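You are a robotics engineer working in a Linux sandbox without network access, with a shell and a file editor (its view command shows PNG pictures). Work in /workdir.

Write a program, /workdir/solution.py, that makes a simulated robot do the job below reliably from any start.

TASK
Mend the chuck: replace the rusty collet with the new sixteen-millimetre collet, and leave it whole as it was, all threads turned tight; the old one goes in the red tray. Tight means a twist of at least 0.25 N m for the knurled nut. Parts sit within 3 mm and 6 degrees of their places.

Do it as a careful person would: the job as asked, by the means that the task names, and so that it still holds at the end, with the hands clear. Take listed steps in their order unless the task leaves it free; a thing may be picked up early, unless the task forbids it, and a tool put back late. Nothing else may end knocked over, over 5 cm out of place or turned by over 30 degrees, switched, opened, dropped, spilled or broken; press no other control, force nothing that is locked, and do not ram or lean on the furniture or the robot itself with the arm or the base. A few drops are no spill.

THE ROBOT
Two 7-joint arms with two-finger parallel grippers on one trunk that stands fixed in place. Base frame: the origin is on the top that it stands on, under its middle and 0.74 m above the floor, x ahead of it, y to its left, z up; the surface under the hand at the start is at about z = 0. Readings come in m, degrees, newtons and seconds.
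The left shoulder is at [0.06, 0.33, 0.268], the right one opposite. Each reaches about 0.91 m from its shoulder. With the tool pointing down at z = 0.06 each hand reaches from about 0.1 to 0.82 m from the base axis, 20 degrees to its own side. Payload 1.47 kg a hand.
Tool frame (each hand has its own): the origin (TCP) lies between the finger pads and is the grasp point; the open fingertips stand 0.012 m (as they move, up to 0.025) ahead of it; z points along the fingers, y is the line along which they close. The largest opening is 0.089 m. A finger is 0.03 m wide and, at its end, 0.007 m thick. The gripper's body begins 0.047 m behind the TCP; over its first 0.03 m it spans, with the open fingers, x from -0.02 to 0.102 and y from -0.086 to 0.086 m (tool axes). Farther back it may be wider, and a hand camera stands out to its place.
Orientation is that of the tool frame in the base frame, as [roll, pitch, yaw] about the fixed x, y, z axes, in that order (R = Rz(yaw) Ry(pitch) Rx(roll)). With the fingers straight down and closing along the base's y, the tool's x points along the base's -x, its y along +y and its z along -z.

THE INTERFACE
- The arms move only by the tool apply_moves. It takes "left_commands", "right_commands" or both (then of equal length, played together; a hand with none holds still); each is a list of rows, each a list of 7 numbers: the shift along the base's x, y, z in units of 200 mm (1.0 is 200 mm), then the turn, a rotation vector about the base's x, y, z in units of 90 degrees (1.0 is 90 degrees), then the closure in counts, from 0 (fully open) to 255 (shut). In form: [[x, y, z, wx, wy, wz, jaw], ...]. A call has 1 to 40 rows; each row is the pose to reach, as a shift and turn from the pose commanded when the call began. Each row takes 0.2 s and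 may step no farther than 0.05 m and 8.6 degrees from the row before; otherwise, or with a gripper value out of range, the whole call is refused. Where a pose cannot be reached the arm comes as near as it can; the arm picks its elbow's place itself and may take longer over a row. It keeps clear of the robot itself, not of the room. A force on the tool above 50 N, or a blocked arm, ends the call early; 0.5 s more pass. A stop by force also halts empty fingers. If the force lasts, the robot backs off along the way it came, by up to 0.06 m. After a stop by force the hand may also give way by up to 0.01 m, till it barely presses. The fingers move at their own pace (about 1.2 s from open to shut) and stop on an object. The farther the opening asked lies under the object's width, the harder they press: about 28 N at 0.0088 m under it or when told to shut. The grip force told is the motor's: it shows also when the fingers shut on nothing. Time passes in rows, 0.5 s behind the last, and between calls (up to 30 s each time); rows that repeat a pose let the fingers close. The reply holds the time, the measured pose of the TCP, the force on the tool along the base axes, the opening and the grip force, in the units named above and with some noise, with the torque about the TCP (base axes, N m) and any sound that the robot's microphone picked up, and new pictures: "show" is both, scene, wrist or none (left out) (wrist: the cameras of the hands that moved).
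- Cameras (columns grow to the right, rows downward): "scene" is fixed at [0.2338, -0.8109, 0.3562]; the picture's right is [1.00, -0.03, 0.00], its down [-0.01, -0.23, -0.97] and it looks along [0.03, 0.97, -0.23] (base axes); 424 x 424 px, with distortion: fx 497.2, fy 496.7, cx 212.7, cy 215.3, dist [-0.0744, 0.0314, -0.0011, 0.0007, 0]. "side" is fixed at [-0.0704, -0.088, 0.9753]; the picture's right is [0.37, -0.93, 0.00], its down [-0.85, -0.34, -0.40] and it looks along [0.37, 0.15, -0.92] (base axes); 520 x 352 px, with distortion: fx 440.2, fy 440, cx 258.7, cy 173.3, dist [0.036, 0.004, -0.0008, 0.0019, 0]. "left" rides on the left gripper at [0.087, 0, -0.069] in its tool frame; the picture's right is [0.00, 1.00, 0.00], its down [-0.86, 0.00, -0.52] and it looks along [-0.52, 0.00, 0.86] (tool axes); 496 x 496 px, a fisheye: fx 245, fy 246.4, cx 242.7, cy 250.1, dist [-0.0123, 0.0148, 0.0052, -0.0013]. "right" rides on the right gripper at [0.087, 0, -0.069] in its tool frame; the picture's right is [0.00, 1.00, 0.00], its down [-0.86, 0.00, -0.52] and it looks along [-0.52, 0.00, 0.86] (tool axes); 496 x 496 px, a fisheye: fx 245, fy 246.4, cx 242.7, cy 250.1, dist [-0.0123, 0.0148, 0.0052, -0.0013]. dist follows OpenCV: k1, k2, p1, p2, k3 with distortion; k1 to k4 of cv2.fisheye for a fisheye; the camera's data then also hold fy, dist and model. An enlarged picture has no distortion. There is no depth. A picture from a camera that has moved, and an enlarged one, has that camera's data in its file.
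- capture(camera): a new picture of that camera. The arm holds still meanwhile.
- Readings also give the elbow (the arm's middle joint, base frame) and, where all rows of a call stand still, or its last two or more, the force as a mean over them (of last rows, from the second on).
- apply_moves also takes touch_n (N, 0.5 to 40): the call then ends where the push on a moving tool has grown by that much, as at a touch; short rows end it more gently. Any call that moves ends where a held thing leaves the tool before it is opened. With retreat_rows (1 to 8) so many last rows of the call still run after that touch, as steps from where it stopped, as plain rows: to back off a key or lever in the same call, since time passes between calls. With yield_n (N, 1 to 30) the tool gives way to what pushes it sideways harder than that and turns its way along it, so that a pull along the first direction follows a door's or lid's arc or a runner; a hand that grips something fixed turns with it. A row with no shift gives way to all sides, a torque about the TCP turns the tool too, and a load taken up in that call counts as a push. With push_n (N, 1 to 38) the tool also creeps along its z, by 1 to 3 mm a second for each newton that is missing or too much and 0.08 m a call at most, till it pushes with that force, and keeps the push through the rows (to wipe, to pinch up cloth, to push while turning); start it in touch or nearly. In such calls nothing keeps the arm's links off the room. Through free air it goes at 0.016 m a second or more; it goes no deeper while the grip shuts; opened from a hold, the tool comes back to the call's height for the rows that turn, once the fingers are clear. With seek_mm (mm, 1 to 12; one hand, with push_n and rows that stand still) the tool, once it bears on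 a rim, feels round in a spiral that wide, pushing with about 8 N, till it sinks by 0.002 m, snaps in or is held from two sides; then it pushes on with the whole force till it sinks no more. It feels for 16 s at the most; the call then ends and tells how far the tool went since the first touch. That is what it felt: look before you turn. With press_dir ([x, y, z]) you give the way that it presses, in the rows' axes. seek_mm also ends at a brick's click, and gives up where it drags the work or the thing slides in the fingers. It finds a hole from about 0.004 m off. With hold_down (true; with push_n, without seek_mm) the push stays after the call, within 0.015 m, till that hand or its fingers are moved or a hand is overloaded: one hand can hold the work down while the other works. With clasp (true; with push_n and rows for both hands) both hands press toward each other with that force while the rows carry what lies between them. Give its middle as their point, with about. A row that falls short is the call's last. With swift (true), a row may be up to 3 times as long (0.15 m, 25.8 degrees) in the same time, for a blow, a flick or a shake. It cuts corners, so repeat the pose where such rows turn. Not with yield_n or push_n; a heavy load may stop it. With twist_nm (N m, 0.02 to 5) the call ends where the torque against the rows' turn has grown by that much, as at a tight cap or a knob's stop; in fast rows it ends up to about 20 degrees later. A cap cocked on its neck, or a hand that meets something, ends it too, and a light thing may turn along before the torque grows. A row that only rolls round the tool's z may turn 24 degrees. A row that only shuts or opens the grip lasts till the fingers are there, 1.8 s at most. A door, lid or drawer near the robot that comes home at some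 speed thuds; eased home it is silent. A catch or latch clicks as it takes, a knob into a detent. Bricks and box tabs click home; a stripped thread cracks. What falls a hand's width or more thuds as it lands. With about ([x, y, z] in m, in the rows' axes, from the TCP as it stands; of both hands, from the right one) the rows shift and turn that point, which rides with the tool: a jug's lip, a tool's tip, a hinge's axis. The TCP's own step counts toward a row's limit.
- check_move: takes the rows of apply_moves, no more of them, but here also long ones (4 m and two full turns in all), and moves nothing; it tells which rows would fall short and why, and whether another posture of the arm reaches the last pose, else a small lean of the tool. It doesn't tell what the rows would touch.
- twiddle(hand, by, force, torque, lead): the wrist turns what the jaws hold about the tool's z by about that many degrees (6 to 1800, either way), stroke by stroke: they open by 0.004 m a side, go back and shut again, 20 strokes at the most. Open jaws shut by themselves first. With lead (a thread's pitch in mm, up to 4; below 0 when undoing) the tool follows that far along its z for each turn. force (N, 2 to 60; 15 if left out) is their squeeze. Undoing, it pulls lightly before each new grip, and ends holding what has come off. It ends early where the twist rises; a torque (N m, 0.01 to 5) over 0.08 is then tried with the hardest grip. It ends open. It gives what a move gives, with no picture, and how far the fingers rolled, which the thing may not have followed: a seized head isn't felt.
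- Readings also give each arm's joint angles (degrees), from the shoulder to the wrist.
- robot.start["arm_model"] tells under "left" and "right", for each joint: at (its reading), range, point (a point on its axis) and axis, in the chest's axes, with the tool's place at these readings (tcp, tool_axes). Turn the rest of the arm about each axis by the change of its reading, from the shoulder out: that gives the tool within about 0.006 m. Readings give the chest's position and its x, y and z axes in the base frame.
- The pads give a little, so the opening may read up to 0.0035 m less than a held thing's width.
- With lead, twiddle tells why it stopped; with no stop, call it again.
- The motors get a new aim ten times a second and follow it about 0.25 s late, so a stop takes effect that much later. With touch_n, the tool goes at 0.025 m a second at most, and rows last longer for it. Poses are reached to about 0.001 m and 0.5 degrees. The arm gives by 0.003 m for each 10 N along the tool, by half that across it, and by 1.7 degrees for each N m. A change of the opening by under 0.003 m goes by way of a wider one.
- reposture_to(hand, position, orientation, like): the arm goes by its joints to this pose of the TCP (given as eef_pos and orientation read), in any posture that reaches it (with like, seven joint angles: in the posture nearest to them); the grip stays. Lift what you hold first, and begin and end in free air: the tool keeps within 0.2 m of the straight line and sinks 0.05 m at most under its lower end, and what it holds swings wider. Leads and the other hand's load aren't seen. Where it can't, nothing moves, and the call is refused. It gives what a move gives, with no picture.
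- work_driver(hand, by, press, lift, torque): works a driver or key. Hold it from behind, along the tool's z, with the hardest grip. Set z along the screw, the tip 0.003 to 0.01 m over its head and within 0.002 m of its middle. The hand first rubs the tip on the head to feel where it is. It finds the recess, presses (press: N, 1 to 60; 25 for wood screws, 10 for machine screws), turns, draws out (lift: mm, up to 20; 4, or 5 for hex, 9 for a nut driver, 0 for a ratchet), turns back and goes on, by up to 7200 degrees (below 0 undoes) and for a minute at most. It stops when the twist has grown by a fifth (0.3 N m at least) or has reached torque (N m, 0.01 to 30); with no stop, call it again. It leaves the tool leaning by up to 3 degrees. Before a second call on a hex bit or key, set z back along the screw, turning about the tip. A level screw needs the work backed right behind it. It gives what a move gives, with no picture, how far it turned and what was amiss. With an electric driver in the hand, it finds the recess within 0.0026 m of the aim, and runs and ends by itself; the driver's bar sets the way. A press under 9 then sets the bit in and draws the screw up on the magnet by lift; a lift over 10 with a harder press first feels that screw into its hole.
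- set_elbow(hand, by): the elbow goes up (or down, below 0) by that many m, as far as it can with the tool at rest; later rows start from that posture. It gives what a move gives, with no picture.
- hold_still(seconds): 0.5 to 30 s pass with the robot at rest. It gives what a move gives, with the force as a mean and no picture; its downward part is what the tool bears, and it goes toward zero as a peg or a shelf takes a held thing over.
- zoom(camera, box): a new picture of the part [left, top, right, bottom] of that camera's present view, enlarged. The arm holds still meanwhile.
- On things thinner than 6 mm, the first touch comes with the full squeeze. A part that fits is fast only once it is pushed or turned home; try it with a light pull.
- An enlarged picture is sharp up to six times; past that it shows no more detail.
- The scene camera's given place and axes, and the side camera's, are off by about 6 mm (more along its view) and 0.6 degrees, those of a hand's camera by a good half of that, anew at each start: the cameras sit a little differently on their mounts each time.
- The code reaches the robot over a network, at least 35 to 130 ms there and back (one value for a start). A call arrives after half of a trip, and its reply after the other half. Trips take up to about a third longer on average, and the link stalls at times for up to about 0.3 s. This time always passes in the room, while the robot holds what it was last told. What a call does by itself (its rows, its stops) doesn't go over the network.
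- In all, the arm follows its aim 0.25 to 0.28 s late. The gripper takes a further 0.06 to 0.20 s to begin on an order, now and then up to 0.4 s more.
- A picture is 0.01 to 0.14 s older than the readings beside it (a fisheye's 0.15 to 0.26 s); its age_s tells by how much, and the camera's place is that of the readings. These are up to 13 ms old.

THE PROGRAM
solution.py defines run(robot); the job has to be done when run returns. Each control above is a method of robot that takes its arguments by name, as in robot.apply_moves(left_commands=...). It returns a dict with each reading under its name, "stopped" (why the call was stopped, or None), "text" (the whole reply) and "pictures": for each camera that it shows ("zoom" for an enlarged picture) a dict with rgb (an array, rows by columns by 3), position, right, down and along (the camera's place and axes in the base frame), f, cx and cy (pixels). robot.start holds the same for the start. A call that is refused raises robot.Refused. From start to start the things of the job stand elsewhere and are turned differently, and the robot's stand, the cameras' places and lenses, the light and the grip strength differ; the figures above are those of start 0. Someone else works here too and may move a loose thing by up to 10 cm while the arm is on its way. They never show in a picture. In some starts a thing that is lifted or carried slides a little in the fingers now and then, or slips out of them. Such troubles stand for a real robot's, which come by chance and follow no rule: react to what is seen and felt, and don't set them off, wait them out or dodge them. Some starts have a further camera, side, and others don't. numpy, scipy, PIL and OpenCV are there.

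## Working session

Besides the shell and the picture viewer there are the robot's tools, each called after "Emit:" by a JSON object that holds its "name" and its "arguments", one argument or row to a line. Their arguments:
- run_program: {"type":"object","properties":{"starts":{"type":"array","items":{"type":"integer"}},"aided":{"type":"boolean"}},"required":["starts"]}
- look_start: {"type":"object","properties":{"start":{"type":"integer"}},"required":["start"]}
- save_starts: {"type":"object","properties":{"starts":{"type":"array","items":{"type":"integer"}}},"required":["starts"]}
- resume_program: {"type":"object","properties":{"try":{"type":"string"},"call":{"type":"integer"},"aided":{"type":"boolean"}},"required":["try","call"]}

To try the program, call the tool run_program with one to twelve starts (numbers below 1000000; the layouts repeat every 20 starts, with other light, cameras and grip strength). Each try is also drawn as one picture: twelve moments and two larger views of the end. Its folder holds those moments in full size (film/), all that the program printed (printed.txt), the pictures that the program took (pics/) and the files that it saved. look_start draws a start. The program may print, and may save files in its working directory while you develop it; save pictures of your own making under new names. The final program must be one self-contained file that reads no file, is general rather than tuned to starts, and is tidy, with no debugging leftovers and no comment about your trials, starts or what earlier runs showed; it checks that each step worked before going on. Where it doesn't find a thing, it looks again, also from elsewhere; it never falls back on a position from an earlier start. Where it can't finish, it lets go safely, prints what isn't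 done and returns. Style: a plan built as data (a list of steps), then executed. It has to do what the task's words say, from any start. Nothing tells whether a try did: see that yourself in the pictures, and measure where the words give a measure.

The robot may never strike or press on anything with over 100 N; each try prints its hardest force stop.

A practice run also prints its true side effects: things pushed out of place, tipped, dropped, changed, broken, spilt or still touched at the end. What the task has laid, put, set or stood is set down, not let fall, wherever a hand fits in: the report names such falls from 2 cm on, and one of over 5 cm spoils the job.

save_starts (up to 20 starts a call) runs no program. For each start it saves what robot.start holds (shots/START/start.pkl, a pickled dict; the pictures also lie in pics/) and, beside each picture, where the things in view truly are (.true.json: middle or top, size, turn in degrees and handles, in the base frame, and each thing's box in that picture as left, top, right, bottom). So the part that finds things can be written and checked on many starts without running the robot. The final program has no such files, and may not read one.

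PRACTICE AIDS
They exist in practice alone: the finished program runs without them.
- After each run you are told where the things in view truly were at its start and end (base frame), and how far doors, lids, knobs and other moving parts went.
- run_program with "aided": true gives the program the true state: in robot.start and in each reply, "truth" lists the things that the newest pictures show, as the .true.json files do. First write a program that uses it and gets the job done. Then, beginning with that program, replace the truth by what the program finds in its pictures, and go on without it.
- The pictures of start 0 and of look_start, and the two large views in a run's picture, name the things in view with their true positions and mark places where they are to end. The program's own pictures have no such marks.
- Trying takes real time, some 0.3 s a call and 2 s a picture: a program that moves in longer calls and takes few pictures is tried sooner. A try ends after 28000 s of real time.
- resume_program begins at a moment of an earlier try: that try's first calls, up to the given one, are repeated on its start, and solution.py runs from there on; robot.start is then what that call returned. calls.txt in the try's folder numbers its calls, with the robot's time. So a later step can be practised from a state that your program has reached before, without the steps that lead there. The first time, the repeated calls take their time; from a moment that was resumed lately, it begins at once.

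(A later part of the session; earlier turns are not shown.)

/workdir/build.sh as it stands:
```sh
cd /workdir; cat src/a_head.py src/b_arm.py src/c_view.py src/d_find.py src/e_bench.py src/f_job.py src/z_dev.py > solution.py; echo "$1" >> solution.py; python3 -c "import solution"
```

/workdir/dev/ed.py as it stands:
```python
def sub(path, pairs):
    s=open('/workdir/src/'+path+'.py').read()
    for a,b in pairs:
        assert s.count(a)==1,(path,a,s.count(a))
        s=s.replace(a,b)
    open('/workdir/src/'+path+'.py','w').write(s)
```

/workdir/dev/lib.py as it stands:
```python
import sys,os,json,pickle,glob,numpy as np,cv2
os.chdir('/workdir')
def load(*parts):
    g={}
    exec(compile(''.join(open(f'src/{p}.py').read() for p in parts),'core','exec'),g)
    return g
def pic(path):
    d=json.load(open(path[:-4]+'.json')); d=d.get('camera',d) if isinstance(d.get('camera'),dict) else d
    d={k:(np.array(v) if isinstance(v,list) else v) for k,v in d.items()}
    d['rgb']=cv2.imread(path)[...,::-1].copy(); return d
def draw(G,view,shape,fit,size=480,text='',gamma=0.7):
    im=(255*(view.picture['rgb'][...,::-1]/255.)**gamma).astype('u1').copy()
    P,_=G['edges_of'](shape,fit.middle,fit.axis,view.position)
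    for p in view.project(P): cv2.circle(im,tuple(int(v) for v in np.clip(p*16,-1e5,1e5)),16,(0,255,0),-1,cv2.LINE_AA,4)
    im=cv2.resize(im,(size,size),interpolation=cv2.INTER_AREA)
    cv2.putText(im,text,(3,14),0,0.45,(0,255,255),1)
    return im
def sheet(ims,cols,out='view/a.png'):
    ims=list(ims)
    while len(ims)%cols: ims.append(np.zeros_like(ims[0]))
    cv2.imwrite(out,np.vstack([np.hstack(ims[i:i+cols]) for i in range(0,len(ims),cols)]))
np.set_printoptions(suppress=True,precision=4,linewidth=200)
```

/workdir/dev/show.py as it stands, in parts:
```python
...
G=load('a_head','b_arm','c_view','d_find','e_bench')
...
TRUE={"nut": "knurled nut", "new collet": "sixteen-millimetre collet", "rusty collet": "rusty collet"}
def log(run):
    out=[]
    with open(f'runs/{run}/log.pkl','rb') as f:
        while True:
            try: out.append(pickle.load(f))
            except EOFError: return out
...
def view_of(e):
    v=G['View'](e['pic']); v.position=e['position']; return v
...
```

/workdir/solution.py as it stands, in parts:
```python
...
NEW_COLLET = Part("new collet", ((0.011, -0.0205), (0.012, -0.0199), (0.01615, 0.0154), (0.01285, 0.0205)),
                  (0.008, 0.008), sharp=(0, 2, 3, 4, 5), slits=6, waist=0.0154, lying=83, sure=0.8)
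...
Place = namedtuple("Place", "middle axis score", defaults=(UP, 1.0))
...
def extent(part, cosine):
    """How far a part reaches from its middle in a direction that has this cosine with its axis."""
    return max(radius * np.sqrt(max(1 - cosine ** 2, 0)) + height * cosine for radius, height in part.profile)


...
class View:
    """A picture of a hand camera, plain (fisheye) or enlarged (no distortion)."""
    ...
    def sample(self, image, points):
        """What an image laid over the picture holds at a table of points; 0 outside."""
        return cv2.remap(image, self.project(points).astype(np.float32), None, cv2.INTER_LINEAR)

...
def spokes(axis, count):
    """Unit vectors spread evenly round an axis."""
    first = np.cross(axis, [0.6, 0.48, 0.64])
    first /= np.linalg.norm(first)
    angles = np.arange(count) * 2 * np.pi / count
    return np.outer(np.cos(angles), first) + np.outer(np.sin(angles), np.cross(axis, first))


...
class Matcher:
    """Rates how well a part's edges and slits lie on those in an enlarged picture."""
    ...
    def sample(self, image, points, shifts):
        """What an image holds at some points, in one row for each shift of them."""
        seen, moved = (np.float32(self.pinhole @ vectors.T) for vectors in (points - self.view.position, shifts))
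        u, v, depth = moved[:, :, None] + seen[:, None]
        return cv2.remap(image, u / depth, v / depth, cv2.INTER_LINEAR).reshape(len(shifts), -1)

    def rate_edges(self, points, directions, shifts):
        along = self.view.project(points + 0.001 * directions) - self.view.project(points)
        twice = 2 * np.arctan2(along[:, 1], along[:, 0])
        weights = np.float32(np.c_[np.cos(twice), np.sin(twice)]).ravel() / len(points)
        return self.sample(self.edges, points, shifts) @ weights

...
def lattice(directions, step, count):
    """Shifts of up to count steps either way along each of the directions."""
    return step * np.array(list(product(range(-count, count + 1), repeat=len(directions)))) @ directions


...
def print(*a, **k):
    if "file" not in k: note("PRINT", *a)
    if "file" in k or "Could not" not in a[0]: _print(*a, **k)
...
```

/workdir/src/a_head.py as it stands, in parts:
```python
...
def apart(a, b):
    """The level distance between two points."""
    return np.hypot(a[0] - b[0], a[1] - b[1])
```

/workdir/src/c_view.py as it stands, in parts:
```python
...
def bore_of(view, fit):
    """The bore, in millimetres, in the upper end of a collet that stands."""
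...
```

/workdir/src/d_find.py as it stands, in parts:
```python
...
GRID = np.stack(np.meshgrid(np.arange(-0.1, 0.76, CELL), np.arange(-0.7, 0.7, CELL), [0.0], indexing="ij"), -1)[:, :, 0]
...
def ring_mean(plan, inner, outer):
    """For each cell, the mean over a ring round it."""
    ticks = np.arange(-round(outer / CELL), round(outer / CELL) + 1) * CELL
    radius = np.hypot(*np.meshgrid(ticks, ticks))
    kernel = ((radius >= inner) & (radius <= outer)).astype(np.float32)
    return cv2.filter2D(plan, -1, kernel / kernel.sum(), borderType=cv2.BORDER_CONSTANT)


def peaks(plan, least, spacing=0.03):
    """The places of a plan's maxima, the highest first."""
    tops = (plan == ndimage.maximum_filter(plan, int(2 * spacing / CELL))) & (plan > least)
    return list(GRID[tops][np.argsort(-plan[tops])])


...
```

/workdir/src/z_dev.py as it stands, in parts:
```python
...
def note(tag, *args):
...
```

```bash
cd /workdir && sed -n 331,600p src/f_job.py; cat src/z_dev.py; cat dev/ed.py dev/n.sh
```

```text
    def let_go(self):
        """Get out of a trouble with empty hands."""
        arm = self.arm
        try:
            if self.holds() and not arm.feel(0.012 * UP, 12):
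                self.set_aside()
        except Trouble as trouble:
            print(f"Could not set the part aside: {trouble}.")
        for _ in range(3):
            if not self.holds() or arm.feel(-0.12 * UP, 4):
                break
        if self.hold or arm.pose().point[2] < 0.14:
            self.release()

    # ------------------------------------------------------------ the thread

    def round_nut(self, height, turn):
        """The pose for gripping the nut on the chuck, turned so far from the arm's own direction."""
        middle = self.at_chuck(height).middle
        return NUT_HOLD.pose(Pose(middle, self.arm.outward(middle) + turn, 0), middle)

    def grip_nut(self, height, turn):
        pose = self.round_nut(height, turn)
        self.travel(pose.backed())
        self.reach_for(pose, NUT_HOLD)
        self.close(NUT_HOLD)

    def regrip_nut(self, height, turn):
        """Let the nut go, turn the hand and grip it again."""
        arm, pose = self.arm, self.round_nut(height, turn)
        arm.set_fingers(NUT_HOLD.opening())
        arm.roll(turn - wrap(arm.pose().heading - arm.outward(pose.point)))
        arm.settle(pose)
        self.close(NUT_HOLD)

    def unscrew(self, height):
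        """Turn the nut back until a light pull lifts it."""
        arm = self.turning_arm()
        self.grip_nut(height, -STROKE / 2)
        for _ in range(10):
            rise = np.clip(NUT_LOOSE - height, 0, PITCH * STROKE / 360)
            arm.roll(STROKE, rise)
            note("stroke", arm.read("ft_force"), arm.read("moment")[2], arm.link.reply["stopped"])
            height += rise
            if rise < 0.001 and not arm.feel(0.012 * UP, 7):
                self.hold = NUT_HOLD
                return
            self.regrip_nut(height, -STROKE / 2)
        raise Trouble("the nut does not come off its thread")

    def twist(self):
        return abs(self.arm.read("moment")[2])

    # ------------------------------------------------------------ the steps

    def survey(self):
        for arm in self.arms:
            rise = 0.38 - arm.read("eef_pos")[2]
            if rise > 0:
                arm.play([(z * UP, np.zeros(3)) for z in np.linspace(0, rise, int(rise / 0.04) + 2)[1:]])
        bench = self.bench
        for swings in LOOKOUTS:
            for arm in sorted(self.arms, key=lambda arm: swings[arm.side]):
                arm.reposture(self.lookout(arm, swings[arm.side]))
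            views = [self.eyes[arm].overview() for arm in self.arms]
            bench.leaflet = bench.leaflet or find_leaflet(views)
            bench.tray = bench.tray or find_tray(views)
            for view in views[::-1]:
                bench.remember(view)
            for point in find_chuck(views)[:3] if bench.chuck is None else ():
                guess = Place(level(point, NUT_HOME))
                view = self.eyes[min(self.arms, key=lambda arm: apart(arm.pose().point, point))].close_up(guess.middle)
                fit = fit_part(view, NUT, [guess], 0.02)
                note("chuck", "nut", fit, view)
                if fit.score > NUT.sure:
                    bench.chuck = level(fit.middle)
                    break
            if bench.chuck is not None and bench.tray and bench.leaflet:
                break
        if bench.chuck is None or not bench.tray:
            raise Trouble("the chuck or the tray is nowhere to be seen")
        self.seen[NUT] = self.seen[OLD_COLLET] = bench.chuck
        bench.mind_clutter(bench.chuck)

    def calibrate(self):
        """Measure the chuck's axis and each camera's mounting error by looking at the nut from three sides."""
        for arm in (self.left, self.right):
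            eye, guess = self.eyes[arm], self.at_chuck(NUT_HOME)
            rounds = [[Pose(level(guess.middle, 0.147), arm.outward(guess.middle) + turn, lean)
                       for turn in (spread, 0, -spread)] for lean, spread in ((0, 100), (10, 60), (20, 45))]
            poses = next((poses for poses in rounds if all(arm.posture(pose) is not None for pose in poses)), None)
            if eye.chuck is not None or not poses:
                continue
            self.take_over(arm, [guess.middle])
            equations, measured = [], []
            for pose in poses:
                self.travel(pose)
                view = eye.close_up(guess.middle)
                fit = fit_freely(view, NUT, fit_part(view, NUT, [guess], 0.018), NO_TURN)
                note("calibrate", "nut", fit, view)
                equations.append(np.c_[np.eye(3)[:, :2], -arm.axes()])
                measured.append(fit.middle - NUT_HOME * UP)
            equations, measured = np.vstack(equations), np.hstack(measured)
            solution = np.linalg.lstsq(equations, measured, rcond=None)[0]
            note("calibrated", solution, np.abs(equations @ solution - measured).max())
            if np.abs(equations @ solution - measured).max() > 0.0015:
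                raise Trouble("the pictures of the chuck disagree")
            self.bench.chuck = eye.chuck = level(solution)
            eye.error = solution[2:]
            eye.first.position += self.lookout(arm, LOOKOUTS[0][arm.side]).axes() @ eye.error

    def find_new_collet(self):
        self.find(NEW_COLLET)

    def take_nut_off(self):
        place = self.find(NUT)
        if self.bench.on_chuck(place.middle):
            self.unscrew(place.middle[2])
            self.set_aside()

    def chuck_is_open(self):
        return self.look_on_chuck(OLD_COLLET)

    def tray_places(self):
        tray = self.bench.tray
        axes = [UP, -UP] + [tilted(OLD_COLLET.lying, tray.yaw + turn) for turn in range(0, 360, 90)]
        return [resting(OLD_COLLET, level(tray.point, TRAY_FLOOR), axis) for axis in axes]

    def scrap_old_collet(self):
        place = self.find(OLD_COLLET)
        if not self.bench.in_tray(place.middle):
            self.bring(OLD_COLLET, place, self.tray_places)

    def old_collet_in_tray(self):
        return self.bench.in_tray(self.find(OLD_COLLET).middle)

    def is_home(self, place, low, high):
        """Whether a place is on the chuck's axis and between two heights."""
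        return place and self.is_upright_on_chuck(place, 0.0028) and low < place.middle[2] < high

    def seat_new_collet(self):
        place = self.find(NEW_COLLET)
        if not self.is_home(place, COLLET_HOME - 0.002, COLLET_HOME + 0.002):
            self.bring(NEW_COLLET, place, lambda: [self.at_chuck(COLLET_HOME)])

    def new_collet_seated(self):
        return self.is_home(self.look_on_chuck(NEW_COLLET), COLLET_HOME - 0.002, COLLET_HOME + 0.002)

    def put_nut_on(self):
        place = self.find(NUT)
        if not self.bench.on_chuck(place.middle) or angle_between(place.axis, UP) > 20:
            self.bring(NUT, place, lambda: [self.at_chuck(NUT_LOOSE)])
        self.turning_arm()
        self.grip_nut(NUT_LOOSE + 0.001, 0)
        self.regrip_nut(NUT_LOOSE + 0.001, 90)
        self.release()

    def nut_is_on(self):
        return self.is_home(self.look_on_chuck(NUT), NUT_HOME - 0.003, NUT_LOOSE + 0.002)

    def screw_nut_tight(self):
        arm, height = self.turning_arm(), self.seen[NUT][2]
        self.grip_nut(height, STROKE / 2)
        for _ in range(10):
            heading, fall = arm.pose().heading, np.clip(height - NUT_HOME, 0, PITCH * STROKE / 360)
            stopped = arm.roll(-STROKE, -fall, 22.5 if height > NUT_HOME + 0.002 else 9, twist_nm=0.12)
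            turned = (heading - arm.pose().heading + 20) % 360 - 20
            note("stroke", turned, arm.read("ft_force"), arm.read("moment")[2], stopped)
            height -= fall * turned / STROKE
            while stopped and turned < STROKE and self.twist() < TIGHT:
                arm.roll(-3)
                turned += 3
                note("twist", arm.read("moment")[2])
            if self.twist() >= TIGHT:
                return self.release()
            self.regrip_nut(height, STROKE / 2)
        raise Trouble("the nut does not get tight")

    def nut_is_home(self):
        return self.is_home(self.look_on_chuck(NUT), NUT_HOME - 0.003, NUT_HOME + 0.0022)

    def withdraw(self):
        self.travel(self.lookout(self.arm, self.arm.inward(self.bench.chuck) - 20))


Step = namedtuple("Step", "what act check attempts")

PLAN = (
    Step("find the chuck and the tray", Job.survey, None, 2),
    Step("measure the chuck with both hands' cameras", Job.calibrate, None, 3),
    Step("find the new collet", Job.find_new_collet, None, 2),
    Step("unscrew the nut and set it aside", Job.take_nut_off, Job.chuck_is_open, 4),
    Step("put the rusty collet in the red tray", Job.scrap_old_collet, Job.old_collet_in_tray, 8),
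    Step("seat the new collet in the chuck", Job.seat_new_collet, Job.new_collet_seated, 8),
    Step("put the nut on its thread", Job.put_nut_on, Job.nut_is_on, 8),
    Step("turn the nut tight", Job.screw_nut_tight, Job.nut_is_home, 3),
    Step("take the hands clear", Job.withdraw, None, 2),
)


def carry_out(job, step):
    """Do a step until its check holds; tells whether it did."""
    for _ in range(step.attempts):
        try:
            note("step", step.what)
            step.act(job)
            if step.check is None or step.check(job):
                return True
            print(f"Could not {step.what}: it does not look right.")
        except Trouble as trouble:
            print(f"Could not {step.what}: {trouble}.")
            try:
                job.let_go()
            except Trouble as worse:
                print(f"Could not let go: {worse}.")
        if job.link.knocks > 2 or job.link.reply["time"] > PATIENCE:
            break
    return False


def run(robot):
    job = Job(robot)
    for number, step in enumerate(PLAN):
        if not carry_out(job, step):
            print("Not done: " + "; ".join(step.what for step in PLAN[number:]) + ".")
            return
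    print("The chuck is mended.")


# ---- development only
import pickle, traceback
np.set_printoptions(suppress=True, precision=4, linewidth=200)
LOG = []; JOB = []; NAMES = {"nut": "knurled nut", "new collet": "sixteen-millimetre collet", "rusty collet": "rusty collet"}
def note(tag, *args):
    job = JOB[0]; truth = {t["name"]: t for t in job.link.reply.get("truth") or []}
    text = []
    for a in args:
        if isinstance(a, View): continue
        if isinstance(a, Place):
            text.append(f"{a.middle} ax {np.round(a.axis, 2)} s {a.score:.2f}")
            t = truth.get(NAMES.get(args[0])) if isinstance(args[0], str) else None
            if t and tag != "move": text.append(f"err {np.round((a.middle - t['centre']) * 1e3, 1)} tilt {t['tilt']}")
        elif isinstance(a, Pose): text.append(f"{a.point} h{a.heading:.0f} l{a.lean:.0f}")
        else: text.append(str(np.round(a, 4)) if isinstance(a, float) else str(a))
    with open("notes.txt", "a") as f: print(job.link.reply["time"], job.arm.side[0], tag, *text, file=f)
    views = [a for a in args if isinstance(a, View)]
    if views and args[1].score > 0.3:
        LOG.append(dict(tag=tag, time=job.link.reply["time"], name=args[0], fit=tuple(args[1]), pic=views[0].picture, position=views[0].position,
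                        truth=truth, tcp=job.arm.read("eef_pos"), axes=job.arm.axes(), white=job.eyes[job.arm].first and job.eyes[job.arm].first.white, extra=args[3:], chuck=job.bench.chuck))
        with open("log.pkl", "ab") as f: pickle.dump(LOG.pop(), f)
_init = Job.__init__
def _new(self, robot):
    _init(self, robot); JOB.append(self)
Job.__init__ = _new
_call = Link.call
def _logged(self, control, **kw):
    r = _call(self, control, **kw)
    if control in ("apply_moves", "reposture_to", "set_elbow"):
        side = "left" if "left_commands" in kw or kw.get("hand") == "left" else "right"
        with open("joints.txt", "a") as f: print(r["time"], side[0], control[:5], np.round(r[side + "_eef_pos"], 3), np.round(r[side + "_orientation"]), np.round(r[side + "_joint angles"]).astype(int), np.round(r[side + "_elbow"], 2), file=f)
    if control in ("apply_moves", "reposture_to") and r["stopped"] and "as much as was asked" not in r["stopped"]: note("STOP", r["stopped"])
    if control == "apply_moves":
        extra = [l for l in r["text"].split("\n") if l and not l.startswith(("left_", "right_", "chest", "time")) and "stopped" not in l and "allow" not in l]
        if extra: note("TEXT", extra)
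    return r
Link.call = _logged
_print = print
def print(*a, **k):
    if "file" not in k: note("PRINT", *a)
    if "file" in k or "Could not" not in a[0]: _print(*a, **k)
_run = run
def run(robot):
    try: _run(robot)
    except Exception:
        note("CRASH", traceback.format_exc()); _print("CRASH", traceback.format_exc()[-300:])

INJECT = 0.0
_follow = Arm.follow
_rng = []
def _slippery(self, poses, **options):
    job = JOB[0]
    if not _rng: _rng.append(np.random.default_rng(int(abs(job.right.chain.tcp.sum() + job.eyes[job.right].lens.position.sum()) * 1e7) + SEED)); _rng.append({})
    rng, count = _rng
    part = job.hold.part if job.hold and self is job.arm else None
    if part and len(poses) > 3 and count.get(part, 0) < LIMIT and rng.random() < INJECT:
        count[part] = count.get(part, 0) + 1
        k = rng.integers(1, len(poses) - 1)
        _follow(self, poses[:k])
        here = self.pose()
        if here.point[2] > 0.085: _follow(self, self.between(here, here._replace(lean=np.clip(here.lean + rng.uniform(-25, 25), -60, 30)), 0.02))
        self.opening = self.gap() + 0.012
        step = poses[k].point - poses[k - 1].point
        self.play([(step * 0.6, np.zeros(3)), (step * 1.2, np.zeros(3))])
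        self.set_fingers(0.0)
        note("INJECTED drop", part.name, here)
        return "the held thing left the tool"
    return _follow(self, poses, **options)
Arm.follow = _slippery
SEED, LIMIT = 0, 1
def sub(path, pairs):
    s=open('/workdir/src/'+path+'.py').read()
    for a,b in pairs:
        assert s.count(a)==1,(path,a,s.count(a))
        s=s.replace(a,b)
    open('/workdir/src/'+path+'.py','w').write(s)
#!/bin/sh
# usage: n.sh run from [to]
awk -v a=${2:-0} -v b=${3:-99999} '$1+0>=a && $1+0<=b' runs/$1/notes.txt | grep -vE " (stroke|twist|calibrate) " | sed -E 's/ +/ /g; s/\[ /[/g; s/ \]/]/g; s/; the commanded pose.*//; s/(tilt [0-9]+) .*/\1/' | cut -c1-${W:-150}
```

```bash
cd /workdir && python3 - <<'E'
import sys; sys.path.insert(0,'dev')
from ed import sub
sub('d_find',[("""    return peaks(ring_mean(changed, 0.0, 0.018) - 1.5 * ring_mean(changed, 0.04, 0.06), 0.15)""",
"""    return peaks(ON_TABLE * (ring_mean(changed, 0.0, 0.018) - 1.5 * ring_mean(changed, 0.04, 0.06)), 0.15)"""),
("""Placed = namedtuple("Placed", "point yaw")""","""ON_TABLE = (GRID[..., 0] > 0.02) & (GRID[..., 0] < 0.7) & (np.abs(GRID[..., 1]) < 0.55)

Placed = namedtuple("Placed", "point yaw")""")])
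sub('f_job',[("view.position) < 0.015 else []","view.position) < 0.03 else []")])
E
sh build.sh "PATIENCE=700"; ls runs | tail -5
```

```text
028_start11
028_start7
028_start8
029_start2
029_start3
```

Emit:
{"name": "run_program", "arguments": {
  "starts": [8,11],
  "aided": true
}}

```text
start 8: the program ran to its end; ended at 446 s after 215 calls; force stops 0; side effects: none; picture: runs/030_start8/film.png
truly, at the start (base frame, m): sixteen-millimetre collet middle [0.05, -0.209, 0.021], turned 44.0 degrees; knurled nut middle [0.209, 0.06, 0.083], turned -135.0 degrees; rusty collet middle [0.209, 0.06, 0.072], turned -135.0 degrees; red tray top [0.378, 0.389, 0.004], turned -130.0 degrees; collet leaflet middle [0.522, 0.037, 0.133], turned -125.0 degrees; scrap tray middle [0.378, 0.389, 0.016], turned -130.0 degrees; four-millimetre collet middle [0.192, -0.065, 0.029], turned -110.0 degrees
truly, at the end (base frame, m): sixteen-millimetre collet middle [0.209, 0.06, 0.072], turned 64.0 degrees; knurled nut middle [0.209, 0.06, 0.082], turned -19.0 degrees; rusty collet middle [0.38, 0.39, 0.025], turned -64.0 degrees; red tray top [0.378, 0.389, 0.004], turned -130.0 degrees; four-millimetre collet middle [0.192, -0.065, 0.029], turned -110.0 degrees; ten-millimetre collet middle [0.173, -0.116, 0.029], turned -93.0 degrees; collet leaflet middle [0.522, 0.037, 0.133], turned -125.0 degrees; collet block middle [0.17, -0.114, 0.01], turned -110.0 degrees; scrap tray middle [0.378, 0.389, 0.016], turned -130.0 degrees
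The chuck is mended.

start 11: the program ran to its end; ended at 413 s after 207 calls; force stops 0; side effects: none; picture: runs/030_start11/film.png
truly, at the start (base frame, m): sixteen-millimetre collet middle [0.173, -0.483, 0.021], turned -90.0 degrees; knurled nut middle [0.205, -0.16, 0.083], turned -90.0 degrees; rusty collet middle [0.205, -0.16, 0.072], turned -90.0 degrees; red tray top [0.175, 0.23, 0.004], turned -93.0 degrees; collet leaflet middle [0.471, -0.189, 0.133], turned -85.0 degrees; four-millimetre collet middle [0.301, -0.29, 0.029], turned -106.0 degrees
truly, at the end (base frame, m): sixteen-millimetre collet middle [0.205, -0.16, 0.072], turned 14.0 degrees; knurled nut middle [0.205, -0.16, 0.082], turned 83.0 degrees; rusty collet middle [0.17, 0.231, 0.025], turned -57.0 degrees; red tray top [0.175, 0.23, 0.004], turned -93.0 degrees; collet leaflet middle [0.471, -0.189, 0.133], turned -85.0 degrees; four-millimetre collet middle [0.301, -0.29, 0.029], turned -106.0 degrees; ten-millimetre collet middle [0.286, -0.342, 0.029], turned -89.0 degrees
The chuck is mended.
```

```bash
cd /workdir; sh dev/n.sh 030_start8 0 | head -70
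```

```text
0.0 r step find the chuck and the tray
9.9 r chuck nut [0.2131 0.0592 0.083] ax [0. 0. 1.] s 0.74 err [4.1 -0.8 0.] tilt 0
9.9 r step measure the chuck with both hands' cameras
30.4 l calibrated [0.2101 0.059 0.0001 -0.0018 -0.0031] 0.0001
52.4 r calibrated [0.209 0.0598 -0.0056 -0.0019 0.0025] 0.0002
52.4 r step find the new collet
56.4 r points [[0.20400000000000026, 0.4580000000000011], [0.2340000000000003, 0.056000000000000716], [0.48200000000000054, 0.5480000000000012], [0.06
56.4 r see new collet [0.1889 -0.0611 0.0205] ax [0. 0. 1.] s 0.86 err [138.9 147.9 -0.5] tilt 0
56.4 r wrong kind
56.4 r see new collet [0.174 0.4449 0.0143] ax [-0.93 -0.34 0.12] s 0.02 err [124. 653.9 -6.7] tilt 0
56.4 r see new collet [0.2319 0.0364 0.0243] ax [-0.92 -0.37 0.12] s 0.46 err [181.9 245.4 3.3] tilt 0
56.4 r see new collet [0.4527 0.5155 0.0205] ax [0. 0. 1.] s 0.00 err [402.7 724.5 -0.5] tilt 0
56.4 r wrong kind
56.4 r see new collet [0.0553 -0.5415 0.0205] ax [0. 0. -1.] s 0.11 err [5.3 -332.5 -0.5] tilt 0
56.4 r wrong kind
56.4 r see new collet [-0.0091 -0.0194 0.0143] ax [-0.95 -0.29 0.12] s 0.37 err [-59.1 189.6 -6.7] tilt 0
56.4 r see new collet [0.0551 0.4666 0.0143] ax [-0.84 -0.53 0.12] s 0.28 err [5.1 675.6 -6.7] tilt 0
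56.4 r see new collet [0.0507 -0.2066 0.0205] ax [0. 0. 1.] s 1.04 err [0.7 2.4 -0.5] tilt 0
56.4 r step unscrew the nut and set it aside
77.0 r see nut [0.209 0.0599 0.083] ax [0.01 -0.01 1.] s 0.69 err [-0. -0.1 -0.] tilt 0
90.3 r gap 0.0492 24.9 [0.8 0.7 0.4]
101.7 r gap 0.0493 24.7 [-1.4 0.5 0.5]
112.2 r gap 0.0493 24.6 [0.2 0.4 0.1]
123.1 r gap 0.0491 25.3 [0.3 -0.1 0.]
135.6 r gap 0.0491 24.5 [-0.6 0.1 -0.3]
153.4 r in hand nut [0.3397 -0.2212 0.0555] ax [0. 0. 1.] s 0.64 err [0.7 -0.2 0.5] tilt 0
158.9 r lower [0.0009 -0.0001 0.0019] 0.1 [1.1 0.4 -2.]
167.4 r see rusty collet [0.2068 0.0553 0.0673] ax [0.08 0.09 0.99] s 0.88 err [-2.2 -4.7 -4.7] tilt 0
167.4 r step put the rusty collet in the red tray
170.2 r see rusty collet [0.2073 0.0587 0.0695] ax [0.06 0.01 1.] s 1.05 err [-1.7 -1.3 -2.5] tilt 0
170.2 r move left [0.209 0.0598 0.1022] h-61 l0 [0.3814 0.3899 0.0245] ax [0. 0. 1.] s 1.00 True
184.5 l see rusty collet [0.2084 0.0626 0.0675] ax [0.02 -0.05 1.] s 1.07 err [-0.6 2.6 -4.5] tilt 0
195.3 l gap 0.0309 24.6 [-2.1 0.5 4.9]
202.8 l in hand rusty collet [0.3797 0.3898 0.063] ax [0. 0. 1.] s 1.33 err [1.7 -1.2 0.] tilt 0
202.8 l tray Placed(point=array([0.3814, 0.3899, 0.]), yaw=50.710609436035156) Placed(point=array([0.3735, 0.3872, 0.]), yaw=50.19443893432617)
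209.6 l lower [-0.0003 -0.0009 0.0004] 0.1 [0.7 0.1 0.2]
215.3 l points [[0.38000000000000045, 0.398000000000001], [0.1380000000000002, 0.00400000000000067], [0.5280000000000006, -0.45399999999999974], [0.30
215.3 l see rusty collet [0.3809 0.3917 0.0205] ax [0. 0. 1.] s 1.27 err [0.9 1.7 -4.5] tilt 0
215.3 l step seat the new collet in the chuck
222.1 r points [[0.11600000000000019, -0.2959999999999996], [0.15200000000000022, 0.1460000000000008], [0.0200000000000001, 0.008000000000000673], [0.
222.1 r see new collet [0.0513 -0.2064 0.0205] ax [0. 0. 1.] s 0.96 err [1.3 2.6 -0.5] tilt 0
222.1 r move right [0.0526 -0.1993 0.0544] h79 l28 [0.209 0.0598 0.0715] ax [0. 0. 1.] s 1.00 True
234.4 r see new collet [0.0501 -0.2085 0.0205] ax [0. 0. 1.] s 0.99 err [0.1 0.5 -0.5] tilt 0
234.4 r wrong kind
234.4 r PRINT Could not seat the new collet in the chuck: the new collet is no longer where it was.
238.2 r step seat the new collet in the chuck
243.4 r points [[0.36600000000000044, 0.360000000000001], [0.15400000000000022, 0.1480000000000008], [0.048000000000000126, -0.5099999999999998], [0.1
243.4 r see new collet [0.0511 -0.2063 0.0205] ax [0. 0. 1.] s 1.03 err [1.1 2.7 -0.5] tilt 0
243.4 r move right [0.0525 -0.1992 0.0544] h79 l28 [0.209 0.0598 0.0715] ax [0. 0. 1.] s 1.00 True
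254.5 r see new collet [0.0499 -0.2092 0.0205] ax [0. 0. 1.] s 1.04 err [-0.1 -0.2 -0.5] tilt 0
254.5 r wrong kind
254.5 r PRINT Could not seat the new collet in the chuck: the new collet is no longer where it was.
258.7 r step seat the new collet in the chuck
262.6 r points [[0.6740000000000007, -0.12399999999999944], [0.15400000000000022, 0.1480000000000008], [0.0200000000000001, 0.008000000000000673], [0.
262.6 r see new collet [0.0509 -0.2062 0.0205] ax [0. 0. 1.] s 1.03 err [0.9 2.8 -0.5] tilt 0
262.6 r move right [0.0567 -0.1995 0.0544] h49 l35 [0.209 0.0598 0.0715] ax [0. 0. 1.] s 1.00 True
279.3 r see new collet [0.0504 -0.209 0.0205] ax [0. 0. 1.] s 0.98 err [0.4 -0. -0.5] tilt 0
286.6 r gap 0.0313 24.7 [-0.2 -0.5 0.5]
293.5 r in hand new collet [0.2105 0.0604 0.112] ax [0. 0. 1.] s 0.99 err [0.5 0.4 0.] tilt 0
299.7 r lower [-0. 0.0007 0.0002] 34.9002 [-0.9 -0.3 0.4]
304.6 r see new collet [0.2086 0.0597 0.0709] ax [0. 0. 1.] s 1.20 err [-0.4 -0.3 -1.1] tilt 0
304.6 r step put the nut on its thread
310.5 r points [[0.06200000000000014, -0.21199999999999952], [0.47000000000000053, -0.13399999999999945], [0.05000000000000013, -0.5099999999999998], 
310.5 r see nut [0.3422 -0.2173 0.0135] ax [0. 0. 1.] s 0.74 err [1.2 2.7 -0.5] tilt 0
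310.5 r move right [0.3422 -0.2173 0.0258] h7 l0 [0.209 0.0598 0.087] ax [0. 0. 1.] s 1.00 True
320.0 r see nut [0.3406 -0.22 0.0135] ax [0. 0. 1.] s 0.57 err [-0.4 -0. -0.5] tilt 0
329.0 r gap 0.0492 24.8 [-0.3 -0.9 0.1]
339.5 r in hand nut [0.2107 0.0592 0.127] ax [0. 0. 1.] s 0.69 err [0.7 -0.8 1.] tilt 0
344.9 r lower [0. -0.0002 0.0007] -0.0 [-0.4 -0.2 -2.5]
357.5 r gap 0.0493 25.2 [-3.4 1.4 1.5]
```

View /workdir/runs/030_start8/film.png

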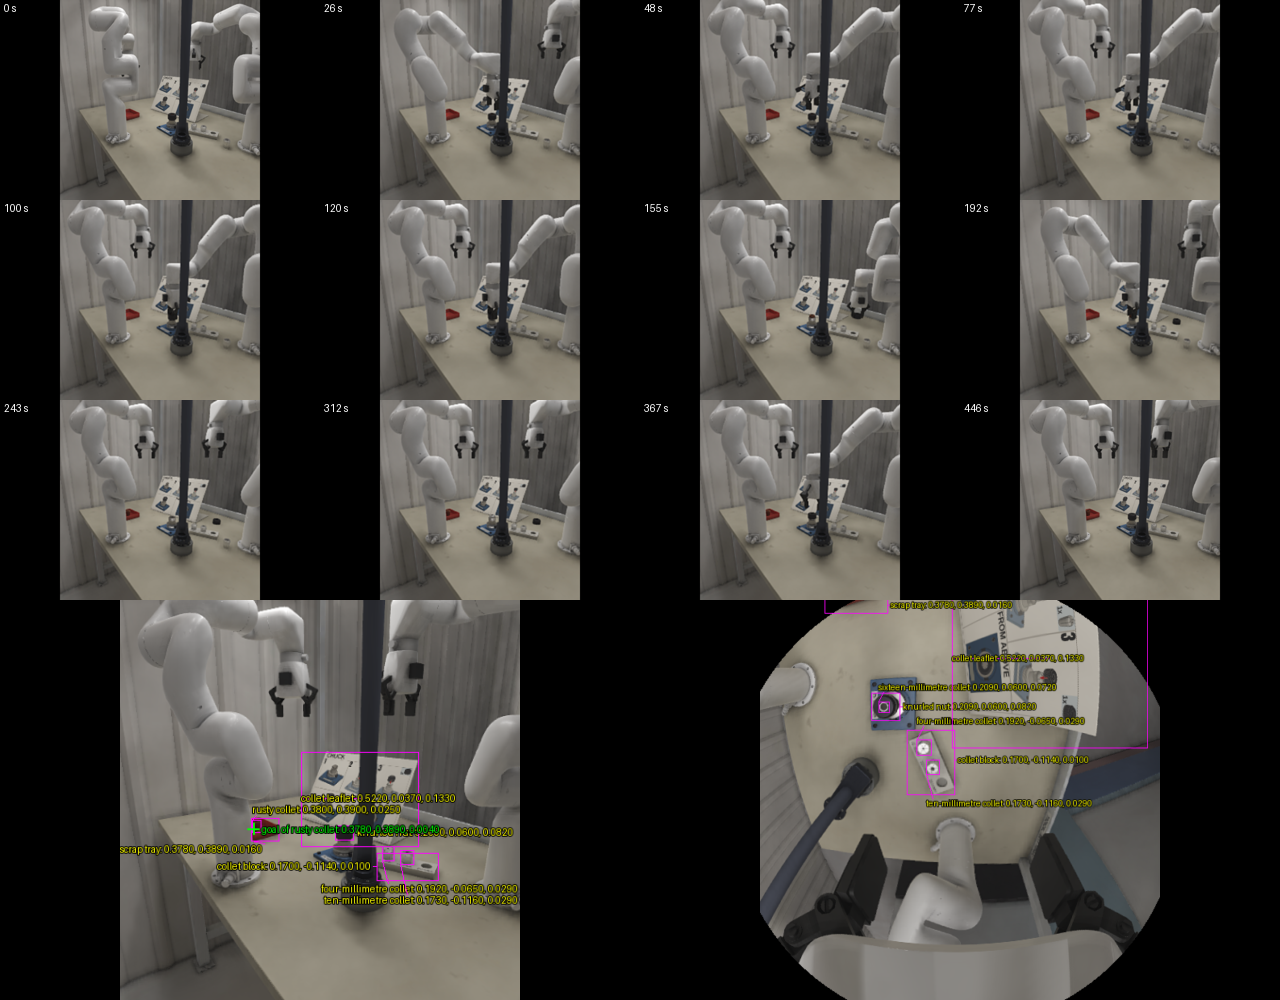

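```bash
cd /workdir && cat dev/show.py; cat > dev/t40.py <<'E'
import sys,pickle; sys.path.insert(0,'/workdir')
from solution import *
def load(run):
    out=[]
    with open(f'/workdir/runs/{run}/log.pkl','rb') as f:
        while True:
            try: out.append(pickle.load(f))
            except EOFError: return out
if __name__=="__main__":
  for run in sys.argv[1:]:
    for e in load(run):
        if e['name']=='new collet' and e['tag']=='see' and e['fit'][2]>0.7:
            v=View(e['pic']); v.position=e['position']; fit=Place(*e['fit'])
            matcher, out = Matcher(v, fit.middle, 0.0003), spokes(fit.axis, 48)
            top = fit.middle + extent(NEW_COLLET, 1) * fit.axis * np.sign(fit.axis[2])
            shifts = lattice(spokes(fit.axis, 4)[:2], 0.0003, 1)
            sc=[matcher.rate_edges(top + bore / 2000 * out, np.cross(fit.axis, out), shifts).max() for bore in range(4,21,2)]
            core = fit.middle + 0.012 * spokes(fit.axis, 24) + np.linspace(-0.018, 0.018, 5)[:, None, None] * fit.axis
            upper = core[core[..., 2] > fit.middle[2] + 0.005]
            r,g,_=np.median(v.sample(v.tone, upper[None])[0], axis=0) - e['white']
            print(run,e['time'],np.round(fit.middle,3),np.round(sc,2),round(r-g,2))
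E
python3 dev/t40.py 030_start8 030_start11; python3 dev/show.py 030_start8 234.4 254.5 279.3
```

```text
import sys; sys.path.insert(0,'/workdir/dev')
from lib import *
G=load('a_head','b_arm','c_view','d_find','e_bench')
PARTS={'nut':G['NUT'],'new collet':G['NEW_COLLET'],'rusty collet':G['OLD_COLLET']}
TRUE={"nut": "knurled nut", "new collet": "sixteen-millimetre collet", "rusty collet": "rusty collet"}
def log(run):
    out=[]
    with open(f'runs/{run}/log.pkl','rb') as f:
        while True:
            try: out.append(pickle.load(f))
            except EOFError: return out
def entry(run,t): return min(log(run),key=lambda e:abs(e['time']-t))
def view_of(e):
    v=G['View'](e['pic']); v.position=e['position']; return v
def im(e,fit=None,size=400):
    fit=fit or G['Place'](*e['fit'])
    return draw(G,view_of(e),PARTS[e['name']],fit,size,f"{e['time']} {e['tag']} {e['name']} {fit.score:.2f}")
if __name__=='__main__':
    ims=[]
    for a in sys.argv[1:]:
        if '_' in a: L=log(a)
        else: 
            t=float(a); best=min(abs(e['time']-t) for e in L)
            ims+=[im(e) for e in L if abs(e['time']-t)==best]
    sheet(ims,min(len(ims),4))Traceback (most recent call last):
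  File "/workdir/dev/t40.py", line 21, in <module>
    print(run,e['time'],np.round(fit.middle,3),np.round(sc,2),round(r-g,2))
    ~~~~~^^^^^^^^^^^^^^^^^^^^^^^^^^^^^^^^^^^^^^^^^^^^^^^^^^^^^^^^^^^^^^^^^^
  File "/workdir/solution.py", line 1479, in print
    if "file" not in k: note("PRINT", *a)
                        ~~~~^^^^^^^^^^^^^
  File "/workdir/solution.py", line 1445, in note
    job = JOB[0]; truth = {t["name"]: t for t in job.link.reply.get("truth") or []}
          ~~~^^^
IndexError: list index out of range
```

View /workdir/view/a.png

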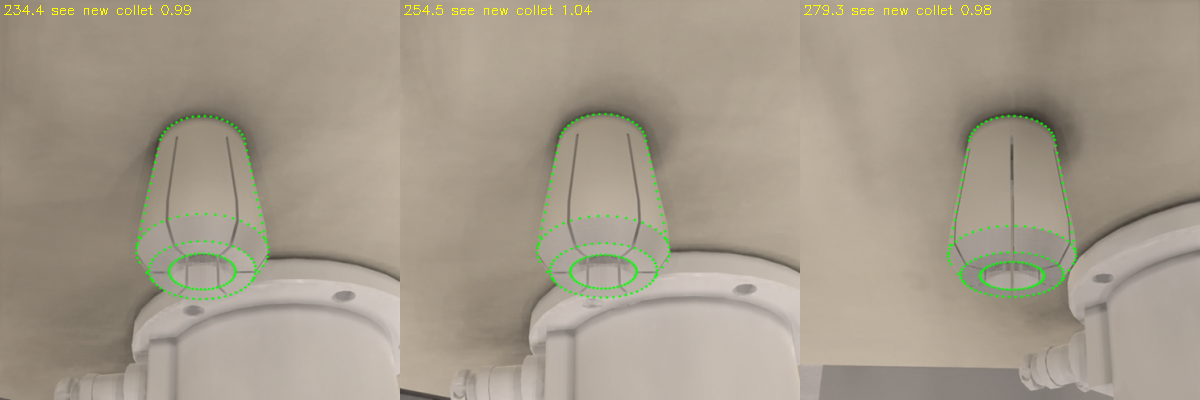

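```bash
cd /workdir && cat > dev/t40.py <<'E'
import sys; sys.path.insert(0,'/workdir/dev')
from show import *
globals().update({k:v for k,v in G.items() if not k.startswith('__')})
for run in sys.argv[1:]:
    for e in log(run):
        if e['name']=='new collet' and e['tag']=='see' and e['fit'][2]>0.7 and abs(e['fit'][1][2])>0.8:
            v=view_of(e); fit=Place(*e['fit'])
            matcher, out = Matcher(v, fit.middle, 0.0003), spokes(fit.axis, 48)
            top = fit.middle + extent(NEW_COLLET, 1) * fit.axis * np.sign(fit.axis[2])
            shifts = lattice(spokes(fit.axis, 4)[:2], 0.0003, 1)
            sc=[matcher.rate_edges(top + bore / 2000 * out, np.cross(fit.axis, out), shifts).max() for bore in range(4,21,2)]
            core = fit.middle + 0.012 * spokes(fit.axis, 24) + np.linspace(-0.018, 0.018, 5)[:, None, None] * fit.axis
            upper = core[core[..., 2] > fit.middle[2] + 0.005]
            r,g,_=np.median(v.sample(v.tone, upper[None])[0], axis=0) - e['white']
            t=e['truth'].get(TRUE['new collet']); err=t and round(1e3*apart(fit.middle,t['centre']))
            s=v.position-top
            print(run[:11],e['time'],err,'elev',round(np.degrees(np.arcsin(s[2]/np.linalg.norm(s)))),np.round(sc,2),round(float(r-g),2))
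E
python3 dev/t40.py 030_start8 030_start11 $(ls runs | grep -E "^02[6-9]")
```

```text
030_start8 56.4 203 elev 62 [ 0.7  -0.16 -0.41 -0.35 -0.29 -0.25 -0.22 -0.19 -0.17] -0.03
030_start8 56.4 3 elev 50 [-0.   -0.06  0.01 -0.03 -0.01  0.44  0.66  0.17 -0.12] -0.01
030_start8 222.1 3 elev 50 [-0.01 -0.04  0.01 -0.03  0.01  0.37  0.59  0.13 -0.11] -0.0
030_start8 234.4 0 elev 33 [ 0.02  0.21  0.27  0.08 -0.04  0.03  0.25  0.02 -0.1 ] -0.01
030_start8 243.4 3 elev 50 [ 0.   -0.07  0.   -0.02  0.01  0.42  0.65  0.16 -0.14] -0.0
030_start8 254.5 0 elev 31 [ 0.06  0.24  0.27  0.06 -0.04  0.03  0.26  0.03 -0.09] -0.01
030_start8 262.6 3 elev 50 [-0.   -0.05 -0.   -0.01  0.05  0.45  0.66  0.16 -0.14] -0.0
030_start8 279.3 0 elev 25 [-0.06  0.08  0.08 -0.06 -0.03  0.17  0.46  0.14 -0.02] -0.02
030_start8 304.6 0 elev 56 [-0.18 -0.13 -0.1   0.01  0.08  0.28  0.72  0.   -0.08] -0.02
030_start11 56.9 224 elev 64 [ 0.66 -0.18 -0.38 -0.31 -0.27 -0.23 -0.21 -0.18 -0.17] -0.03
030_start11 56.9 6 elev 45 [-0.07 -0.01  0.07  0.04  0.15  0.61  0.72  0.34 -0.08] -0.0
030_start11 225.7 6 elev 45 [-0.07  0.04  0.08  0.02  0.15  0.63  0.72  0.35 -0.06] 0.0
030_start11 238.2 1 elev 41 [ 0.03  0.1   0.23  0.18  0.02  0.15  0.66  0.05 -0.15] -0.01
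030_start11 273.5 2 elev 55 [ 0.02  0.14  0.25  0.16  0.02  0.22  0.65 -0.06 -0.14] -0.02
026_start7 58.2 1 elev 75 [ 0.04  0.01  0.1   0.04 -0.06  0.35  0.74  0.09 -0.16] -0.03
027_start10 54.7 1 elev 78 [-0.01 -0.08  0.02 -0.02  0.05  0.5   0.73  0.05 -0.13] -0.06
027_start10 214.7 4 elev 78 [-0.22 -0.12  0.03  0.05  0.06  0.44  0.75  0.1  -0.17] -0.04
027_start10 229.5 1 elev 56 [-0.04 -0.08 -0.03  0.02 -0.    0.1   0.59 -0.05 -0.15] -0.02
027_start7 58.7 1 elev 75 [ 0.04  0.03  0.1   0.02 -0.07  0.35  0.74  0.08 -0.17] -0.04
028_start10 56.3 1 elev 78 [-0.01 -0.16 -0.   -0.01  0.04  0.49  0.73  0.06 -0.13] -0.06
028_start10 218.0 4 elev 78 [-0.17 -0.06  0.03 -0.    0.07  0.47  0.75  0.11 -0.17] -0.04
028_start10 231.9 1 elev 57 [-0.01 -0.04 -0.04  0.   -0.02  0.09  0.6  -0.07 -0.15] -0.02
028_start10 262.6 2 elev 56 [ 0.1   0.11  0.15  0.09  0.    0.3   0.61  0.13 -0.11] -0.03
028_start11 96.9 4 elev 52 [ 0.   -0.16 -0.13 -0.04  0.1   0.54  0.73  0.27 -0.13] -0.01
028_start11 272.9 4 elev 53 [-0.01 -0.16 -0.13 -0.05  0.13  0.54  0.74  0.28 -0.12] -0.01
028_start11 6083.7 2 elev 48 [ 0.    0.08  0.15  0.12  0.03  0.23  0.68  0.03 -0.15] -0.01
028_start11 6123.5 2 elev 56 [ 0.11  0.12  0.29  0.14  0.15  0.36  0.33  0.09 -0.07] -0.02
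028_start7 61.1 1 elev 75 [ 0.03  0.01  0.06  0.04 -0.05  0.33  0.75  0.11 -0.17] -0.04
028_start7 283.2 4 elev 87 [-0.   -0.11 -0.1   0.15  0.29  0.68  0.78  0.08 -0.12] -0.07
028_start7 298.8 3 elev 56 [ 0.01 -0.05 -0.03  0.09  0.05  0.08  0.37 -0.04 -0.11] -0.03
028_start7 325.0 1 elev 55 [ 0.09  0.06 -0.    0.07  0.17  0.33  0.59  0.14 -0.14] -0.03
028_start8 57.4 2 elev 56 [ 0.09 -0.07 -0.05 -0.05  0.01  0.35  0.58  0.09 -0.11] -0.01
028_start8 411.9 2 elev 48 [-0.08 -0.09 -0.07 -0.05  0.13  0.49  0.65  0.18 -0.1 ] -0.01
028_start8 428.0 1 elev 26 [ 0.16  0.29  0.24  0.06 -0.04 -0.02  0.31  0.08 -0.07] -0.02
029_start2 57.1 2 elev 71 [ 0.1   0.12  0.01  0.07  0.13  0.36  0.78  0.08 -0.17] -0.02
029_start2 196.8 1 elev 79 [ 0.15  0.18  0.19  0.17  0.16  0.49  0.79  0.05 -0.15] -0.03
029_start2 206.1 1 elev 55 [ 0.08  0.06  0.04  0.16  0.09  0.07  0.56 -0.06 -0.1 ] -0.02
029_start2 283.6 223 elev 63 [-0.02 -0.02  0.08  0.04  0.12  0.55  0.77  0.26 -0.13] 0.39
029_start2 452.2 1 elev 68 [ 0.05 -0.03 -0.02  0.05  0.09  0.25  0.64 -0.   -0.15] -0.02
029_start2 463.1 0 elev 55 [ 0.04 -0.05 -0.05  0.12  0.09  0.15  0.55 -0.06 -0.1 ] -0.01
029_start2 488.0 4 elev 55 [ 0.03 -0.05  0.03  0.08  0.09  0.27  0.62 -0.04 -0.15] -0.01
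029_start3 56.8 2 elev 65 [ 0.11  0.08  0.01  0.08  0.1   0.37  0.74  0.09 -0.19] -0.04
029_start3 210.3 2 elev 77 [-0.08  0.01  0.13  0.13  0.06  0.3   0.73  0.06 -0.18] -0.04
029_start3 219.8 0 elev 54 [ 0.02  0.12  0.13  0.14  0.07  0.19  0.71  0.03 -0.13] -0.01
029_start3 242.9 354 elev 59 [ 0.55 -0.28 -0.4  -0.34 -0.28 -0.24 -0.22 -0.19 -0.15] -0.04
029_start3 242.9 367 elev 58 [ 0.15  0.02  0.2   0.59  0.01 -0.23 -0.2  -0.18 -0.16] -0.03
029_start3 302.2 351 elev 54 [ 0.55 -0.24 -0.41 -0.34 -0.29 -0.23 -0.21 -0.19 -0.16] -0.03
029_start3 406.3 362 elev 63 [ 0.05  0.12  0.39  0.64  0.04 -0.16 -0.14 -0.13 -0.1 ] -0.04
029_start3 406.3 362 elev 63 [ 0.04  0.13  0.43  0.66  0.08 -0.15 -0.15 -0.13 -0.11] -0.04
029_start3 442.0 354 elev 59 [ 0.49 -0.28 -0.4  -0.32 -0.27 -0.24 -0.22 -0.19 -0.15] -0.03
029_start3 442.0 367 elev 58 [ 0.19  0.02  0.19  0.6  -0.02 -0.23 -0.19 -0.18 -0.15] -0.03
029_start3 512.4 351 elev 53 [ 0.56 -0.23 -0.41 -0.34 -0.29 -0.24 -0.2  -0.19 -0.17] -0.02
029_start3 576.0 354 elev 58 [ 0.47 -0.27 -0.37 -0.32 -0.26 -0.23 -0.2  -0.17 -0.12] -0.03
029_start3 576.0 153 elev 81 [0.   0.   0.01 0.07 0.09 0.1  0.12 0.07 0.06] -0.14
029_start3 677.1 351 elev 54 [ 0.53 -0.24 -0.4  -0.34 -0.28 -0.24 -0.21 -0.17 -0.15] -0.03
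029_start3 780.7 362 elev 63 [ 0.02  0.12  0.4   0.65  0.05 -0.16 -0.14 -0.12 -0.12] -0.04
029_start3 903.5 351 elev 53 [ 0.55 -0.22 -0.39 -0.35 -0.3  -0.23 -0.22 -0.19 -0.16] -0.03
029_start3 1009.7 362 elev 63 [ 0.04  0.12  0.4   0.64  0.03 -0.16 -0.14 -0.12 -0.11] -0.04
```

```bash
cd /workdir && python3 - <<'E'
import sys; sys.path.insert(0,'dev')
from ed import sub
sub('c_view',[('''def bore_of(view, fit):
    """The bore, in millimetres, in the upper end of a collet that stands."""''','''def has_wide_bore(view, fit):
    """Whether the upper end of a collet that stands shows a bore of 16 mm rather than a narrower one."""'''),
('''    return max(range(4, 21, 2), key=lambda bore: matcher.rate_edges(
        top + bore / 2000 * out, np.cross(fit.axis, out), shifts).max())
''','''    *narrow, wide = (matcher.rate_edges(top + bore / 2 * out, np.cross(fit.axis, out), shifts).max()
                     for bore in (0.004, 0.006, 0.008, 0.01, 0.012, 0.016))
    return wide > 0.5 * max(narrow)
''')])
sub('f_job',[("bore_of(view, fit) == 16))","has_wide_bore(view, fit)))"),
("""        note("points", np.array(changes)[:, :2].tolist() if changes else None)\n""","""        note("points", np.round(changes, 2)[:, :2].tolist() if changes else None)\n""")])
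E
sh build.sh "PATIENCE=700"; sh dev/n.sh 030_start8 355 | head -20; grep -E " (stroke|twist) " runs/030_start8/notes.txt | tail -14 | cut -c1-150
```

```text
357.5 r gap 0.0493 25.2 [-3.4 1.4 1.5]
364.1 r gap 0.0492 24.6 [-0.3 -0.3 0.8]
368.8 r see nut [0.2092 0.0597 0.0874] ax [0. 0. 1.] s 0.69 err [0.2 -0.3 0.4] tilt 0
368.8 r step turn the nut tight
379.5 r gap 0.0496 24.3 [-2.6 -0.1 1.6]
390.8 r gap 0.0498 24.0 [0. 3.5 0.3]
402.2 r gap 0.0497 24.9 [-0.3 0. 0.6]
414.1 r gap 0.0496 25.2 [-1.1 4. 0.3]
429.3 r gap 0.0495 24.3 [-1. -0.4 0.1]
430.3 r STOP stopped in row 3 (right hand): the torque grew by the amount asked
440.1 r see nut [0.2089 0.0596 0.083] ax [0. 0. 1.] s 0.68 err [-0.1 -0.4 1.] tilt 0
440.1 r step take the hands clear
446.1 r PRINT The chuck is mended.
126.1 r stroke [-3.2  0.2  0.3] -0.02 None
138.6 r stroke [-2.2  0.   1.3] 0.0 None
382.6 r stroke 270.4998 [2.  0.7 0.6] 0.02 False
393.8 r stroke 269.8003 [-0.6  1.3 -0.3] 0.01 False
405.3 r stroke 270.0998 [0.1 0.7 0.1] -0.05 False
420.8 r stroke 270.2002 [-2.8  1.6  3.4] 0.04 False
430.3 r stroke 7.9002 [-0.4  0.8  0.3] -0.09 True
431.2 r twist 0.11
432.0 r twist 0.03
432.8 r twist 0.2
433.6 r twist 0.23
434.4 r twist 0.3
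435.3 r twist 0.32
436.1 r twist 0.47
```

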